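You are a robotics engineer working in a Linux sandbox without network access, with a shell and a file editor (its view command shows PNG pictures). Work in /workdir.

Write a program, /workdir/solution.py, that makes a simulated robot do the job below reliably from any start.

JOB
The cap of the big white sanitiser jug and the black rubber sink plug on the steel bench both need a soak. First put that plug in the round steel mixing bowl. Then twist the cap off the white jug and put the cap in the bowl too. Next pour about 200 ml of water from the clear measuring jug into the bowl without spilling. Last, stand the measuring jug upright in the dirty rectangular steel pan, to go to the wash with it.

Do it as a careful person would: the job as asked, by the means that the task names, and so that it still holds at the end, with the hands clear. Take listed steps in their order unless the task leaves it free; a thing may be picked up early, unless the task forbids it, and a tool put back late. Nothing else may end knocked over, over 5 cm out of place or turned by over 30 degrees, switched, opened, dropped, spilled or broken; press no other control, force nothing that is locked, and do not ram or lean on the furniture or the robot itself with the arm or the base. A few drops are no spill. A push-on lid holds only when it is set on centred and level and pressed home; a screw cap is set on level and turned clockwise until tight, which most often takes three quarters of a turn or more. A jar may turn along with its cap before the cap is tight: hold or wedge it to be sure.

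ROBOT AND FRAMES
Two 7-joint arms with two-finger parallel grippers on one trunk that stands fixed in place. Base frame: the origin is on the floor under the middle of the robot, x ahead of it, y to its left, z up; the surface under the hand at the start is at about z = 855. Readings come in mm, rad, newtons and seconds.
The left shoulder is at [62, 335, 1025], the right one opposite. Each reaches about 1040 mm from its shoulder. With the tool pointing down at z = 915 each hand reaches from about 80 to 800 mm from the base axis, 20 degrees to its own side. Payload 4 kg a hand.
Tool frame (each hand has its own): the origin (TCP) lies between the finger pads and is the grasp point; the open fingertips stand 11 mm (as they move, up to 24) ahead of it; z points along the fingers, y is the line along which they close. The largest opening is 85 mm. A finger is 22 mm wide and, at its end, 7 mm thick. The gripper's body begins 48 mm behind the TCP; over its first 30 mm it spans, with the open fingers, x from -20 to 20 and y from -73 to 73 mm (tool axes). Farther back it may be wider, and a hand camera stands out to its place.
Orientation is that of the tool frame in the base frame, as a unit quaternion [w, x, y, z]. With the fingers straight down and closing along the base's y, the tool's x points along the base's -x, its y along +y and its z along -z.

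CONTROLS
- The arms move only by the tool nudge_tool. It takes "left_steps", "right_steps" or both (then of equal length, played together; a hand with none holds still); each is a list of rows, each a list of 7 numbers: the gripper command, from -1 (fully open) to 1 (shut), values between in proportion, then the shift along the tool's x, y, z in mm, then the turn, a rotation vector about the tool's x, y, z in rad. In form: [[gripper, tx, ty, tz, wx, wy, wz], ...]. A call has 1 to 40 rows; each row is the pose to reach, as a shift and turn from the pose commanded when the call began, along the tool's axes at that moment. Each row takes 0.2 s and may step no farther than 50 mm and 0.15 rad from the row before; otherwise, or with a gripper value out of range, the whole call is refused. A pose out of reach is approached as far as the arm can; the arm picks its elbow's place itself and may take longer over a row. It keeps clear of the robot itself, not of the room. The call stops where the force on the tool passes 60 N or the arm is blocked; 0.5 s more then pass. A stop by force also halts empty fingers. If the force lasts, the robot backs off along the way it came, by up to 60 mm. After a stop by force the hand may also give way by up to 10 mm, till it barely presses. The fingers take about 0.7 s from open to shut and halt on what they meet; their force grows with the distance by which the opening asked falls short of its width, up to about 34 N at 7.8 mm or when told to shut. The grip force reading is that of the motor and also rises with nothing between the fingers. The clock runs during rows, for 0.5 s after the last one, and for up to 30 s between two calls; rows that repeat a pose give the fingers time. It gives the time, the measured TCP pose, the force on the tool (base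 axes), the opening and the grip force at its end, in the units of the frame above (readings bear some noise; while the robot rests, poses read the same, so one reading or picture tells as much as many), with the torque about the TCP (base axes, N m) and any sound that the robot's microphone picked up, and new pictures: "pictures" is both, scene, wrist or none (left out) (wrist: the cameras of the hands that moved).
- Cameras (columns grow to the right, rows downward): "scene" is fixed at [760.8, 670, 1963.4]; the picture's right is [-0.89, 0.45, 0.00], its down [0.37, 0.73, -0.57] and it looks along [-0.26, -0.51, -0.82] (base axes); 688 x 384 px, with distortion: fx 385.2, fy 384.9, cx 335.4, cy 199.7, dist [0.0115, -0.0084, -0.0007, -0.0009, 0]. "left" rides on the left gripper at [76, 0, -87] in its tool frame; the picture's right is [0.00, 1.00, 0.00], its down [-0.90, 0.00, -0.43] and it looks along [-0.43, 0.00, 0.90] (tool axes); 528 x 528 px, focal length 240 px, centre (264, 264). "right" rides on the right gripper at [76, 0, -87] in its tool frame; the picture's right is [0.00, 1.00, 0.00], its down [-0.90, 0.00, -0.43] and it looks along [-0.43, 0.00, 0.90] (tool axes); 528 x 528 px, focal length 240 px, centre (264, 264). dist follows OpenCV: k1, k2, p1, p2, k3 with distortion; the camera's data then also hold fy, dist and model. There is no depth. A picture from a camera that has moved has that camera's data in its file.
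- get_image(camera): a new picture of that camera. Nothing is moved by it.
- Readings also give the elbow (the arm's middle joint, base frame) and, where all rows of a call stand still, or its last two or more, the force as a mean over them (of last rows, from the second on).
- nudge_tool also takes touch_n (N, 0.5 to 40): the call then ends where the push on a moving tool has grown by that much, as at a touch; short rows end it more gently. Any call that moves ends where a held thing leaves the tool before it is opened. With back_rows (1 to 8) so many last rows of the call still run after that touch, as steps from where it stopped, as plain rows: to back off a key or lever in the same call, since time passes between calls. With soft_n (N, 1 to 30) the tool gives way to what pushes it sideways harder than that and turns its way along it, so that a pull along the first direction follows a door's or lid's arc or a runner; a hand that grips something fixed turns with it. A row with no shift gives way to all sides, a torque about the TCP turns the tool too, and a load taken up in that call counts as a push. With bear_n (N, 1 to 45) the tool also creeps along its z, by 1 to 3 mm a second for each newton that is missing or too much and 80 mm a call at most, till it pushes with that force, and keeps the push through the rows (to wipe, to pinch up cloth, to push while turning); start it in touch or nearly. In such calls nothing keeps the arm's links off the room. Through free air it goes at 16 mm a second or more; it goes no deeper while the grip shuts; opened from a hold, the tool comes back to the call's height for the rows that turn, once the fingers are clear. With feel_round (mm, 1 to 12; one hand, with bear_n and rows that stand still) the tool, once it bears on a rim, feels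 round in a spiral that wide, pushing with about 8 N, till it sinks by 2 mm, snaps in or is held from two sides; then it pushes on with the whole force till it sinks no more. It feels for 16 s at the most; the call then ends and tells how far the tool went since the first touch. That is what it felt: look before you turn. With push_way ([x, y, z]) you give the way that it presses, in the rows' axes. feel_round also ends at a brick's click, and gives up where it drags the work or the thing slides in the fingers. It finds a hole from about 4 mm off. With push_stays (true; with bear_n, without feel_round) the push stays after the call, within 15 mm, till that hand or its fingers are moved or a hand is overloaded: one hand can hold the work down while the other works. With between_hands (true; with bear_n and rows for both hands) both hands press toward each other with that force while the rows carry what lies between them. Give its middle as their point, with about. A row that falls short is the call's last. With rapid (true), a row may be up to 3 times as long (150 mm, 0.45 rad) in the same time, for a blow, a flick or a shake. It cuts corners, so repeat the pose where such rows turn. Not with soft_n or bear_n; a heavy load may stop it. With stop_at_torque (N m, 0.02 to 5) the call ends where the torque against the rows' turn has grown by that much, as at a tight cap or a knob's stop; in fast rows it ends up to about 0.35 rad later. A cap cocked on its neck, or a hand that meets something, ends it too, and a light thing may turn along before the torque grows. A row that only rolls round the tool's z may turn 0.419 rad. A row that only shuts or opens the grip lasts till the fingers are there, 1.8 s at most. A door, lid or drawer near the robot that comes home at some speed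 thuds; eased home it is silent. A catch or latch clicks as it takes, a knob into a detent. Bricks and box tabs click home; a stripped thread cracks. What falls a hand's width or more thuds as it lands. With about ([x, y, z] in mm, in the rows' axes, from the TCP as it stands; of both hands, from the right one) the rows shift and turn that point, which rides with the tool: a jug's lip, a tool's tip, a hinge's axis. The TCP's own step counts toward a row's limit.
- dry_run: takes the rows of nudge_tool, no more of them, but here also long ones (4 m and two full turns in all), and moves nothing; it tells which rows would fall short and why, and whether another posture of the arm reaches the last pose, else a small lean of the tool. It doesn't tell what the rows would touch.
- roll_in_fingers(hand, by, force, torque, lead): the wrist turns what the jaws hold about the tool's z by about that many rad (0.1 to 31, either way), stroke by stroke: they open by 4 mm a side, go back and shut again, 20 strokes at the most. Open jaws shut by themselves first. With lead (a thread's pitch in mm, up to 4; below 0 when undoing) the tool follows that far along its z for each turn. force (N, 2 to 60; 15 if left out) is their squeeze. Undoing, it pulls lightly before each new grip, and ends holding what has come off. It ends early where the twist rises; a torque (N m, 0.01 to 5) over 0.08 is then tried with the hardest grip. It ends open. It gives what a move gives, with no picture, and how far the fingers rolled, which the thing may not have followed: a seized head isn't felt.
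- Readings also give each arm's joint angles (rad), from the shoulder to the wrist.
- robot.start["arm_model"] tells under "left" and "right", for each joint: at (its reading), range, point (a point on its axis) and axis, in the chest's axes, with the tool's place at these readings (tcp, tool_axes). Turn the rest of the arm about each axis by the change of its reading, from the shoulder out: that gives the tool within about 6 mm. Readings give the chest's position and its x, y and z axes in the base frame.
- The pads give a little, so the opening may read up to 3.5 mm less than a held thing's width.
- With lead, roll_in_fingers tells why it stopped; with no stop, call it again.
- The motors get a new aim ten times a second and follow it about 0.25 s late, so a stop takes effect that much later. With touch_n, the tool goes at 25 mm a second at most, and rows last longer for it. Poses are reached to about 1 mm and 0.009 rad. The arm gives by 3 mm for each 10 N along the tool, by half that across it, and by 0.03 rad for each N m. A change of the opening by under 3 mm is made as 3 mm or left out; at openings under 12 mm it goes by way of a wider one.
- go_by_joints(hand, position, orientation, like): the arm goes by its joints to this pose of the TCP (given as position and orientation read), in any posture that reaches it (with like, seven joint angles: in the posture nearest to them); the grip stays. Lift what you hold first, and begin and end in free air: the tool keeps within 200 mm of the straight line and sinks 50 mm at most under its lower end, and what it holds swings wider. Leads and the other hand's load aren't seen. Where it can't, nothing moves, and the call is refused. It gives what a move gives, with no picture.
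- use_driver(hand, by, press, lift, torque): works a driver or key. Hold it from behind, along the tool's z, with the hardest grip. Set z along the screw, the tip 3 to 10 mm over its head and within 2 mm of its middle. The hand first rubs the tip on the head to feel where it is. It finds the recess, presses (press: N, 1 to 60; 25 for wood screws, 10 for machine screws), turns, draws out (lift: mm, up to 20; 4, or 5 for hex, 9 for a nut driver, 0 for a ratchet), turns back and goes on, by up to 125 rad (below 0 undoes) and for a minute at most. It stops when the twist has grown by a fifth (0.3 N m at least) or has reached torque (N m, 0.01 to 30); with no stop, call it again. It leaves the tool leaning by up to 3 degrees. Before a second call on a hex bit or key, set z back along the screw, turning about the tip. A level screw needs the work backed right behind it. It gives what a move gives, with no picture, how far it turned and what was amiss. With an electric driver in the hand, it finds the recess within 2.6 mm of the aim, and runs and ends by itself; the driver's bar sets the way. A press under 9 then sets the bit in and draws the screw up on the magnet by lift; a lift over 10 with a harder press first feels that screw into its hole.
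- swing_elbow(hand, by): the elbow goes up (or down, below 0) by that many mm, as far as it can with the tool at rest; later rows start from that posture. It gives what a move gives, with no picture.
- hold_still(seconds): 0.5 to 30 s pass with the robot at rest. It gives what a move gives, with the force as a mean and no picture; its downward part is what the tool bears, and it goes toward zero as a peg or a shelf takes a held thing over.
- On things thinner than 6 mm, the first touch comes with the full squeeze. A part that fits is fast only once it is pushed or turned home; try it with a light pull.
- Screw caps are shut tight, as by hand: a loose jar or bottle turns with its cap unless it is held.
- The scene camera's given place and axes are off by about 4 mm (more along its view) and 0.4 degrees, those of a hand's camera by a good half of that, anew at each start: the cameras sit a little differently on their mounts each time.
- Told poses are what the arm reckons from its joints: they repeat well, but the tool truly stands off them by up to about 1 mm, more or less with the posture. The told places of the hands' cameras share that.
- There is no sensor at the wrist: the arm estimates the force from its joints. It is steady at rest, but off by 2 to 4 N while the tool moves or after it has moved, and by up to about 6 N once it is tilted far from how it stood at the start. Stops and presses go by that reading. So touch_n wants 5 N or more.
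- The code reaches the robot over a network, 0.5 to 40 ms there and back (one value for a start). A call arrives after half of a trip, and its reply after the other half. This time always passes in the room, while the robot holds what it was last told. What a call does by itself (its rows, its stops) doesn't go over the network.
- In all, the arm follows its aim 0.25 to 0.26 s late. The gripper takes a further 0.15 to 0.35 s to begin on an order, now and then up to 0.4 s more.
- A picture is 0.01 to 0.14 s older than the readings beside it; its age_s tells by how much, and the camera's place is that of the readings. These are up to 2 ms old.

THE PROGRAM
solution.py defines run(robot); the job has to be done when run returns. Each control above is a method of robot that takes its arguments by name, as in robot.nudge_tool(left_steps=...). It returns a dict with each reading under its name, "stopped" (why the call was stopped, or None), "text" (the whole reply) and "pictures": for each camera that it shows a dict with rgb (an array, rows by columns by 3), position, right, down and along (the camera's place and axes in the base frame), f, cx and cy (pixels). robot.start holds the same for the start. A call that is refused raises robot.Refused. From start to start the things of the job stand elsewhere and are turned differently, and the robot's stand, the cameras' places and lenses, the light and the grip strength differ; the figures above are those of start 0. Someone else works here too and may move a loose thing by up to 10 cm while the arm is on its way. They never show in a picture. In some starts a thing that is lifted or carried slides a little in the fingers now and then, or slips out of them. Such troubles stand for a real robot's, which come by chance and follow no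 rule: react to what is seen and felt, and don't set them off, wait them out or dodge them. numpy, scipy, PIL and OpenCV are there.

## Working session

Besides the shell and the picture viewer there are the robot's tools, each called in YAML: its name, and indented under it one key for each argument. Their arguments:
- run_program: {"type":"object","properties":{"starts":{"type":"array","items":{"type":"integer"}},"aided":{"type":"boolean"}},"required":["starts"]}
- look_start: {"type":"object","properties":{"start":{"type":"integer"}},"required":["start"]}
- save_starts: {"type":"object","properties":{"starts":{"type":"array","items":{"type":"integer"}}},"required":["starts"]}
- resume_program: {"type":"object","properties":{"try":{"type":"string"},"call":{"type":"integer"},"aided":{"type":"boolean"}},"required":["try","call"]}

Start 0 reads:
clock: 0.0
left_position: [328.1, 183.1, 1258.3]
left_orientation: [-0.001, 0.002, 1.0, 0.0]
left_wrist_force: [0.0, 0.0, 0.0]
left_moment: [0.0, 0.0, 0.0]
left_opening: 85.3
left_finger_force: 0.1
left_joint angles: [0.482, 0.04, -0.014, 1.131, 0.0, 1.972, 2.648]
left_elbow: [77.0, 326.9, 1445.0]
right_position: [360.0, -107.4, 1259.4]
right_orientation: [0.0, 0.0, 1.0, 0.001]
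right_wrist_force: [0.0, 0.0, 0.0]
right_moment: [0.0, 0.0, 0.0]
right_opening: 85.3
right_finger_force: 0.1
right_joint angles: [0.627, 0.211, -0.01, 0.923, 0.002, 2.005, 2.506]
right_elbow: [134.9, -282.1, 1436.1]
chest position: [0.0, -0.0, 1025.0]
chest axes: [[1.0, -0.0002, 0.0], [0.0002, 1.0, 0.0], [0.0, 0.0, 1.0]]
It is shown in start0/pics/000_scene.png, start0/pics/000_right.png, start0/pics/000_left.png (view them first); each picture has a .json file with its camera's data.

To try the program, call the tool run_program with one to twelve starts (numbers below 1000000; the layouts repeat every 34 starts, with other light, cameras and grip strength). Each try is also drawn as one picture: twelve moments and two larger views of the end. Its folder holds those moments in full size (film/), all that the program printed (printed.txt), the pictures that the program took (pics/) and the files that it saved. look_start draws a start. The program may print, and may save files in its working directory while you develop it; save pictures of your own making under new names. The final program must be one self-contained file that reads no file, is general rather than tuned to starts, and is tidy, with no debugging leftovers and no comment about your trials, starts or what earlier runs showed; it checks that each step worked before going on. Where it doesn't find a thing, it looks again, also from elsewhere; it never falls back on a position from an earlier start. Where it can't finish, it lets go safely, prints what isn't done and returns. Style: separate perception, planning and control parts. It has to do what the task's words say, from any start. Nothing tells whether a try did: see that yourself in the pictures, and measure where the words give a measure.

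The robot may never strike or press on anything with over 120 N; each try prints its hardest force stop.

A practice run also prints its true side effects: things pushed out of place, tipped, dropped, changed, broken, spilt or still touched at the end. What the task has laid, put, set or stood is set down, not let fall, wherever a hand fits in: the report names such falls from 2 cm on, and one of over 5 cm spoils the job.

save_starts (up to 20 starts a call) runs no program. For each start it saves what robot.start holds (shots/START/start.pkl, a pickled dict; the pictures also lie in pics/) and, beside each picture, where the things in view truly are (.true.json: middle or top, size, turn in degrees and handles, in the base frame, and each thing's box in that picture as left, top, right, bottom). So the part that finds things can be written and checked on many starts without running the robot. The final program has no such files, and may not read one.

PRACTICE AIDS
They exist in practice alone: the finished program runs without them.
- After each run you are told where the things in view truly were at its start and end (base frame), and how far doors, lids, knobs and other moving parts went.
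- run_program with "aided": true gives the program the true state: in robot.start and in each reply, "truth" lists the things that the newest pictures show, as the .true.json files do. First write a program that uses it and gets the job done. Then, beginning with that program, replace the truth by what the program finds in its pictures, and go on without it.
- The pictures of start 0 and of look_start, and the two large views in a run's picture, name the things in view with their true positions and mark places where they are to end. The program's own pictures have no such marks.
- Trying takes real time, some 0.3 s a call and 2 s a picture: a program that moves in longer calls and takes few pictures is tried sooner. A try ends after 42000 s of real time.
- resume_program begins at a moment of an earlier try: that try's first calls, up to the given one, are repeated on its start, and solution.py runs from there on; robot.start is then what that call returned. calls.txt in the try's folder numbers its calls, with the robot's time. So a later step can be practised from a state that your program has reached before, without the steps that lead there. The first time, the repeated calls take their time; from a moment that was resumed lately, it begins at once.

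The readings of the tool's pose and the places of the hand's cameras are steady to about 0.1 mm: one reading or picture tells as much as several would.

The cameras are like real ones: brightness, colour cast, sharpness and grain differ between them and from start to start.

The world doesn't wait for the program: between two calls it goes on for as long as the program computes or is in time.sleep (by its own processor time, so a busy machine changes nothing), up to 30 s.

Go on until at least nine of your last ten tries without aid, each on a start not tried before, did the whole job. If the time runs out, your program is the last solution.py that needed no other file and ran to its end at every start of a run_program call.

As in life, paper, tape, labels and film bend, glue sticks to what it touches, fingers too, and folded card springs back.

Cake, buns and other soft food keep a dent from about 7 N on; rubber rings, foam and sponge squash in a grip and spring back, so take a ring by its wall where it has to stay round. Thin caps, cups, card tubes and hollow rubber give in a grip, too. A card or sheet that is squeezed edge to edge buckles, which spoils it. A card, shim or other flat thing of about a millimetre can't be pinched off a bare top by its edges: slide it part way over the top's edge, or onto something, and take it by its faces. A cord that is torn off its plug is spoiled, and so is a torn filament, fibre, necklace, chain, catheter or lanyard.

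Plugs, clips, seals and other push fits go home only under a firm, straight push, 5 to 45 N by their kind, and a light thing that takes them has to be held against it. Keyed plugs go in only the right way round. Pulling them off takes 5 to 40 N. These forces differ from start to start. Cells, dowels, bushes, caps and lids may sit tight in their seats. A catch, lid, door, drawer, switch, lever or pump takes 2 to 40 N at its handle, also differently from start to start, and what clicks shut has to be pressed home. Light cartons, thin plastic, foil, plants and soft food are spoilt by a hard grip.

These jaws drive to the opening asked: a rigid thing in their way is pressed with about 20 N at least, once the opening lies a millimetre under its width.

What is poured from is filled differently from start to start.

```bash
cd /workdir; ls -laR . | head -50; cat start0/pics/*.json; nproc; free -g; python3 -c "import sys, numpy, scipy, cv2, PIL; print(sys.version, numpy.__version__, scipy.__version__, cv2.__version__)"
```

```text
.:
total 16
drwxr-xr-x  4 agent agent 4096 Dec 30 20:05 .
drwxr-xr-x 22 root  root  4096 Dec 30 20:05 ..
drwxr-xr-x  2 agent agent 4096 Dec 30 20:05 pics
drwxr-xr-x  3 agent agent 4096 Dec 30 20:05 start0

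./pics:
total 8
drwxr-xr-x 2 agent agent 4096 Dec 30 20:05 .
drwxr-xr-x 4 agent agent 4096 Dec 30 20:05 ..

./start0:
total 12
drwxr-xr-x 3 agent agent 4096 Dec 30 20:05 .
drwxr-xr-x 4 agent agent 4096 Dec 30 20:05 ..
drwxr-xr-x 2 agent agent 4096 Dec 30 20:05 pics

./start0/pics:
total 1164
drwxr-xr-x 2 agent agent   4096 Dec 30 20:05 .
drwxr-xr-x 3 agent agent   4096 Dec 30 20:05 ..
-rw-r--r-- 1 agent agent    190 Jan  1  1970 000_left.json
-rw-r--r-- 1 agent agent 407374 Jan  1  1970 000_left.png
-rw-r--r-- 1 agent agent    195 Jan  1  1970 000_right.json
-rw-r--r-- 1 agent agent 323749 Jan  1  1970 000_right.png
-rw-r--r-- 1 agent agent    273 Jan  1  1970 000_scene.json
-rw-r--r-- 1 agent agent 430711 Jan  1  1970 000_scene.png
{"position": [252.2, 183.1, 1344.9], "right": [0.0028, 1.0, 0.0013], "down": [0.9036, -0.0031, 0.4284], "along": [0.4284, 0.0, -0.9036], "f": 240.5, "cx": 264.0, "cy": 264.0, "age_s": 0.019}{"position": [284.6, -107.8, 1346.5], "right": [-0.0007, 1.0, 0.0025], "down": [0.9029, -0.0005, 0.4299], "along": [0.4299, 0.0026, -0.9029], "f": 240.5, "cx": 264.0, "cy": 264.0, "age_s": 0.026}{"position": [760.8, 670.0, 1963.4], "right": [-0.8931, 0.4498, 0.0], "down": [0.37, 0.7346, -0.5688], "along": [-0.2558, -0.508, -0.8225], "f": 385.2, "cx": 335.4, "cy": 199.7, "fy": 384.9, "dist": [0.0115, -0.0084, -0.0007, -0.0009, 0], "model": "radial", "age_s": 0.063}2
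               total        used        free      shared  buff/cache   available
Mem:               3           0           3           0           0           3
Swap:              0           0           0
3.13.15 (main, Aug  5 2026, 12:25:43) [GCC 15.3.0] 2.3.5 1.16.1 4.12.0
```

View /workdir/start0/pics/000_scene.png

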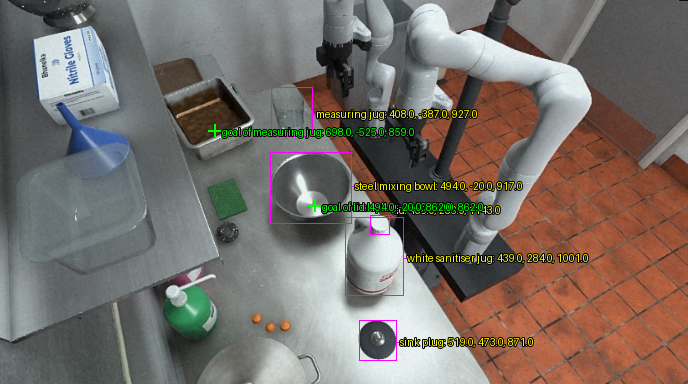

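View /workdir/start0/pics/000_right.png

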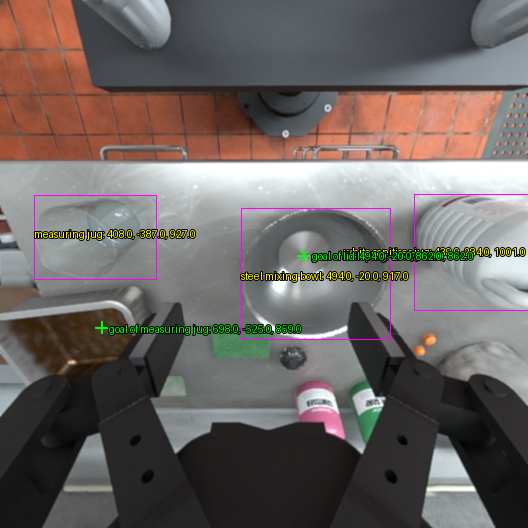

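View /workdir/start0/pics/000_left.png

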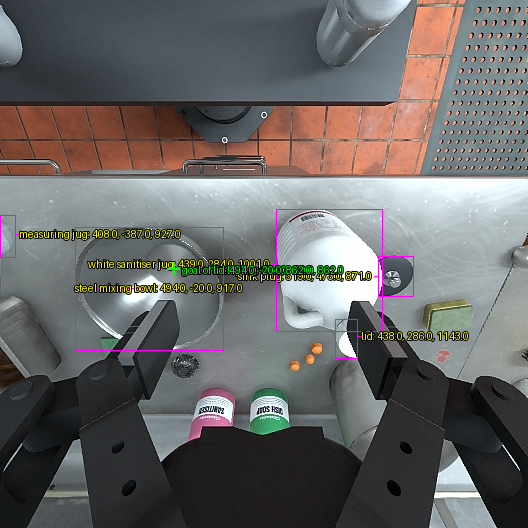

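save_starts:
  starts: [0,1,2,3,4,5,6,7,8,9,10,11,12,13,14,15,16,17,18,19]

```text
shots/0: start.pkl, pics/000_scene.true.json, pics/000_right.true.json, pics/000_left.true.json
shots/1: start.pkl, pics/000_scene.true.json, pics/000_right.true.json, pics/000_left.true.json
shots/2: start.pkl, pics/000_scene.true.json, pics/000_right.true.json, pics/000_left.true.json
shots/3: start.pkl, pics/000_scene.true.json, pics/000_right.true.json, pics/000_left.true.json
shots/4: start.pkl, pics/000_scene.true.json, pics/000_right.true.json, pics/000_left.true.json
shots/5: start.pkl, pics/000_scene.true.json, pics/000_right.true.json, pics/000_left.true.json
shots/6: start.pkl, pics/000_scene.true.json, pics/000_right.true.json, pics/000_left.true.json
shots/7: start.pkl, pics/000_scene.true.json, pics/000_right.true.json, pics/000_left.true.json
shots/8: start.pkl, pics/000_scene.true.json, pics/000_right.true.json, pics/000_left.true.json
shots/9: start.pkl, pics/000_scene.true.json, pics/000_right.true.json, pics/000_left.true.json
shots/10: start.pkl, pics/000_scene.true.json, pics/000_right.true.json, pics/000_left.true.json
shots/11: start.pkl, pics/000_scene.true.json, pics/000_right.true.json, pics/000_left.true.json
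shots/12: start.pkl, pics/000_scene.true.json, pics/000_right.true.json, pics/000_left.true.json
shots/13: start.pkl, pics/000_scene.true.json, pics/000_right.true.json, pics/000_left.true.json
shots/14: start.pkl, pics/000_scene.true.json, pics/000_right.true.json, pics/000_left.true.json
shots/15: start.pkl, pics/000_scene.true.json, pics/000_right.true.json, pics/000_left.true.json
shots/16: start.pkl, pics/000_scene.true.json, pics/000_right.true.json, pics/000_left.true.json
shots/17: start.pkl, pics/000_scene.true.json, pics/000_right.true.json, pics/000_left.true.json
shots/18: start.pkl, pics/000_scene.true.json, pics/000_right.true.json, pics/000_left.true.json
shots/19: start.pkl, pics/000_scene.true.json, pics/000_right.true.json, pics/000_left.true.json
```

```bash
cd /workdir; ls -R shots/0; cat shots/0/pics/000_scene.true.json; echo; python3 -c "
import pickle
d=pickle.load(open('shots/0/start.pkl','rb'))
for k,v in d.items():
    if k=='pictures':
        for c,p in v.items(): print(c,{a:(b if a!='rgb' else b.shape) for a,b in p.items()})
    else: print(k,':',v)
"
```

```text
shots/0:
pics
start.pkl

shots/0/pics:
000_left.json
000_left.png
000_left.true.json
000_right.json
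000_right.png
000_right.true.json
000_scene.json
000_scene.png
000_scene.true.json
{"time_s": 0.0, "things": [{"name": "sink plug", "centre": [519.0, 473.0, 871.0], "size": [106.0, 106.0, 33.0], "yaw": -116.0, "tilt": 0, "foot_top_z": [855.0, 888.0], "handles": [[519.0, 473.0, 882.0]], "box": [359, 320, 396, 360]}, {"name": "steel mixing bowl", "centre": [494.0, -20.0, 917.0], "size": [260.0, 256.0, 125.0], "yaw": -44.0, "tilt": 0, "foot_top_z": [855.0, 980.0], "box": [270, 152, 351, 223]}, {"name": "white sanitiser jug", "centre": [439.0, 284.0, 1001.0], "size": [149.0, 154.0, 293.0], "yaw": -161.0, "tilt": 0, "foot_top_z": [855.0, 1148.0], "handles": [[456.0, 233.0, 1099.0]], "box": [345, 217, 403, 295]}, {"name": "lid", "centre": [438.0, 286.0, 1143.0], "size": [44.0, 44.0, 16.0], "yaw": -161.0, "tilt": 0, "foot_top_z": [1135.0, 1151.0], "box": [370, 215, 389, 234]}, {"name": "measuring jug", "centre": [408.0, -387.0, 927.0], "size": [173.0, 120.0, 145.0], "yaw": 120.0, "tilt": 0, "foot_top_z": [855.0, 1000.0], "handles": [[367.0, -318.0, 935.0]], "box": [271, 87, 312, 136]}, {"name": "gastro pan", "top": [698.0, -525.0, 859.0], "size": [270.0, 210.0], "yaw": -82.0}]}
stopped : None
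text : clock: 0.0
left_position: [328.1, 183.1, 1258.3]
left_orientation: [-0.001, 0.002, 1.0, 0.0]
left_wrist_force: [0.0, 0.0, 0.0]
left_moment: [0.0, 0.0, 0.0]
left_opening: 85.3
left_finger_force: 0.1
left_joint angles: [0.482, 0.04, -0.014, 1.131, 0.0, 1.972, 2.648]
left_elbow: [77.0, 326.9, 1445.0]
right_position: [360.0, -107.4, 1259.4]
right_orientation: [0.0, 0.0, 1.0, 0.001]
right_wrist_force: [0.0, 0.0, 0.0]
right_moment: [0.0, 0.0, 0.0]
right_opening: 85.3
right_finger_force: 0.1
right_joint angles: [0.627, 0.211, -0.01, 0.923, 0.002, 2.005, 2.506]
right_elbow: [134.9, -282.1, 1436.1]
chest position: [0.0, -0.0, 1025.0]
chest axes: [[1.0, -0.0002, 0.0], [0.0002, 1.0, 0.0], [0.0, 0.0, 1.0]]
clock : 0.0
left_position : [328.1, 183.1, 1258.3]
left_orientation : [-0.001, 0.002, 1.0, 0.0]
left_wrist_force : [0.0, 0.0, 0.0]
left_moment : [0.0, 0.0, 0.0]
left_opening : 85.3
left_finger_force : 0.1
left_joint angles : [0.482, 0.04, -0.014, 1.131, 0.0, 1.972, 2.648]
left_elbow : [77.0, 326.9, 1445.0]
right_position : [360.0, -107.4, 1259.4]
right_orientation : [0.0, 0.0, 1.0, 0.001]
right_wrist_force : [0.0, 0.0, 0.0]
right_moment : [0.0, 0.0, 0.0]
right_opening : 85.3
right_finger_force : 0.1
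right_joint angles : [0.627, 0.211, -0.01, 0.923, 0.002, 2.005, 2.506]
right_elbow : [134.9, -282.1, 1436.1]
chest position : [0.0, -0.0, 1025.0]
chest axes : [[1.0, -0.0002, 0.0], [0.0002, 1.0, 0.0], [0.0, 0.0, 1.0]]
scene {'position': array([ 760.8,  670. , 1963.4]), 'right': array([-0.8931,  0.4498,  0.    ]), 'down': array([ 0.37  ,  0.7346, -0.5688]), 'along': array([-0.2558, -0.508 , -0.8225]), 'f': 385.2, 'cx': 335.4, 'cy': 199.7, 'fy': 384.9, 'dist': array([ 0.0115, -0.0084, -0.0007, -0.0009,  0.    ]), 'model': 'radial', 'age_s': 0.063, 'rgb': (384, 688, 3)}
right {'position': array([ 284.6, -107.8, 1346.5]), 'right': array([-7.0e-04,  1.0e+00,  2.5e-03]), 'down': array([ 9.029e-01, -5.000e-04,  4.299e-01]), 'along': array([ 0.4299,  0.0026, -0.9029]), 'f': 240.5, 'cx': 264.0, 'cy': 264.0, 'age_s': 0.026, 'rgb': (528, 528, 3)}
left {'position': array([ 252.2,  183.1, 1344.9]), 'right': array([0.0028, 1.    , 0.0013]), 'down': array([ 0.9036, -0.0031,  0.4284]), 'along': array([ 0.4284,  0.    , -0.9036]), 'f': 240.5, 'cx': 264.0, 'cy': 264.0, 'age_s': 0.019, 'rgb': (528, 528, 3)}
arm_model : {'left': {'at': [0.48258, 0.03962, -0.01484, 1.13062, 0.00017, 1.97222, 2.64732], 'range': [[-3.05433, 3.05433], [-2.19911, 2.19911], [-3.05433, 3.05433], [0.03491, 2.53073], [-3.05433, 3.05433], [-2.04204, 2.04204], [-3.05433, 3.05433]], 'point': [[60.0, 330.0, -128.4], [62.5, 334.8, 0.0], [72.8, 336.5, 210.2], [77.2, 327.1, 420.4], [242.8, 230.0, 501.7], [328.5, 183.3, 543.0], [328.3, 183.1, 375.5]], 'axis': [[0.0, 0.0, -1.0], [0.464, 0.8858, 0.0], [0.0351, -0.0184, 0.9992], [0.477, 0.8789, -0.0006], [0.8095, -0.4391, 0.3899], [0.477, 0.8789, -0.0004], [-0.001, 0.0, -1.0]], 'slides': [False, False, False, False, False, False, False], 'tcp': [328.1, 183.2, 233.5], 'tool_axes':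 [[-1.0, 0.0029, 0.001], [0.0029, 1.0, 0.0], [-0.001, 0.0, -1.0]]}, 'right': {'at': [0.62692, 0.21206, -0.01082, 0.92276, 0.00192, 2.00573, 2.50559], 'range': [[-3.05433, 3.05433], [-2.19911, 2.19911], [-3.05433, 3.05433], [0.03491, 2.53073], [-3.05433, 3.05433], [-2.04204, 2.04204], [-3.05433, 3.05433]], 'point': [[60.0, -330.0, -128.4], [63.2, -334.4, 0.0], [102.7, -313.5, 205.7], [134.8, -282.4, 411.4], [283.0, -165.0, 499.4], [360.1, -107.8, 544.1], [360.0, -107.5, 376.7]], 'axis': [[0.0, 0.0, 1.0], [-0.5867, 0.8098, 0.0], [-0.1704, -0.1235, -0.9776], [-0.5952, 0.8036, 0.0023], [-0.729, -0.5388, -0.4223], [-0.5946, 0.804, 0.0006], [-0.0005, -0.0011, 1.0]], 'slides': [False, False, False, False, False, False, False], 'tcp': [360.1, -107.3, 234.6], 'tool_axes': [[-1.0, -0.0007, -0.0005], [-0.0007, 1.0, 0.0011], [0.0005, 0.0011, -1.0]]}}
```

save_starts:
  starts: [20,21,22,23,24,25,26,27,28,29,30,31,32,33]

```text
shots/20: start.pkl, pics/000_scene.true.json, pics/000_right.true.json, pics/000_left.true.json
shots/21: start.pkl, pics/000_scene.true.json, pics/000_right.true.json, pics/000_left.true.json
shots/22: start.pkl, pics/000_scene.true.json, pics/000_right.true.json, pics/000_left.true.json
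shots/23: start.pkl, pics/000_scene.true.json, pics/000_right.true.json, pics/000_left.true.json
shots/24: start.pkl, pics/000_scene.true.json, pics/000_right.true.json, pics/000_left.true.json
shots/25: start.pkl, pics/000_scene.true.json, pics/000_right.true.json, pics/000_left.true.json
shots/26: start.pkl, pics/000_scene.true.json, pics/000_right.true.json, pics/000_left.true.json
shots/27: start.pkl, pics/000_scene.true.json, pics/000_right.true.json, pics/000_left.true.json
shots/28: start.pkl, pics/000_scene.true.json, pics/000_right.true.json, pics/000_left.true.json
shots/29: start.pkl, pics/000_scene.true.json, pics/000_right.true.json, pics/000_left.true.json
shots/30: start.pkl, pics/000_scene.true.json, pics/000_right.true.json, pics/000_left.true.json
shots/31: start.pkl, pics/000_scene.true.json, pics/000_right.true.json, pics/000_left.true.json
shots/32: start.pkl, pics/000_scene.true.json, pics/000_right.true.json, pics/000_left.true.json
shots/33: start.pkl, pics/000_scene.true.json, pics/000_right.true.json, pics/000_left.true.json
```

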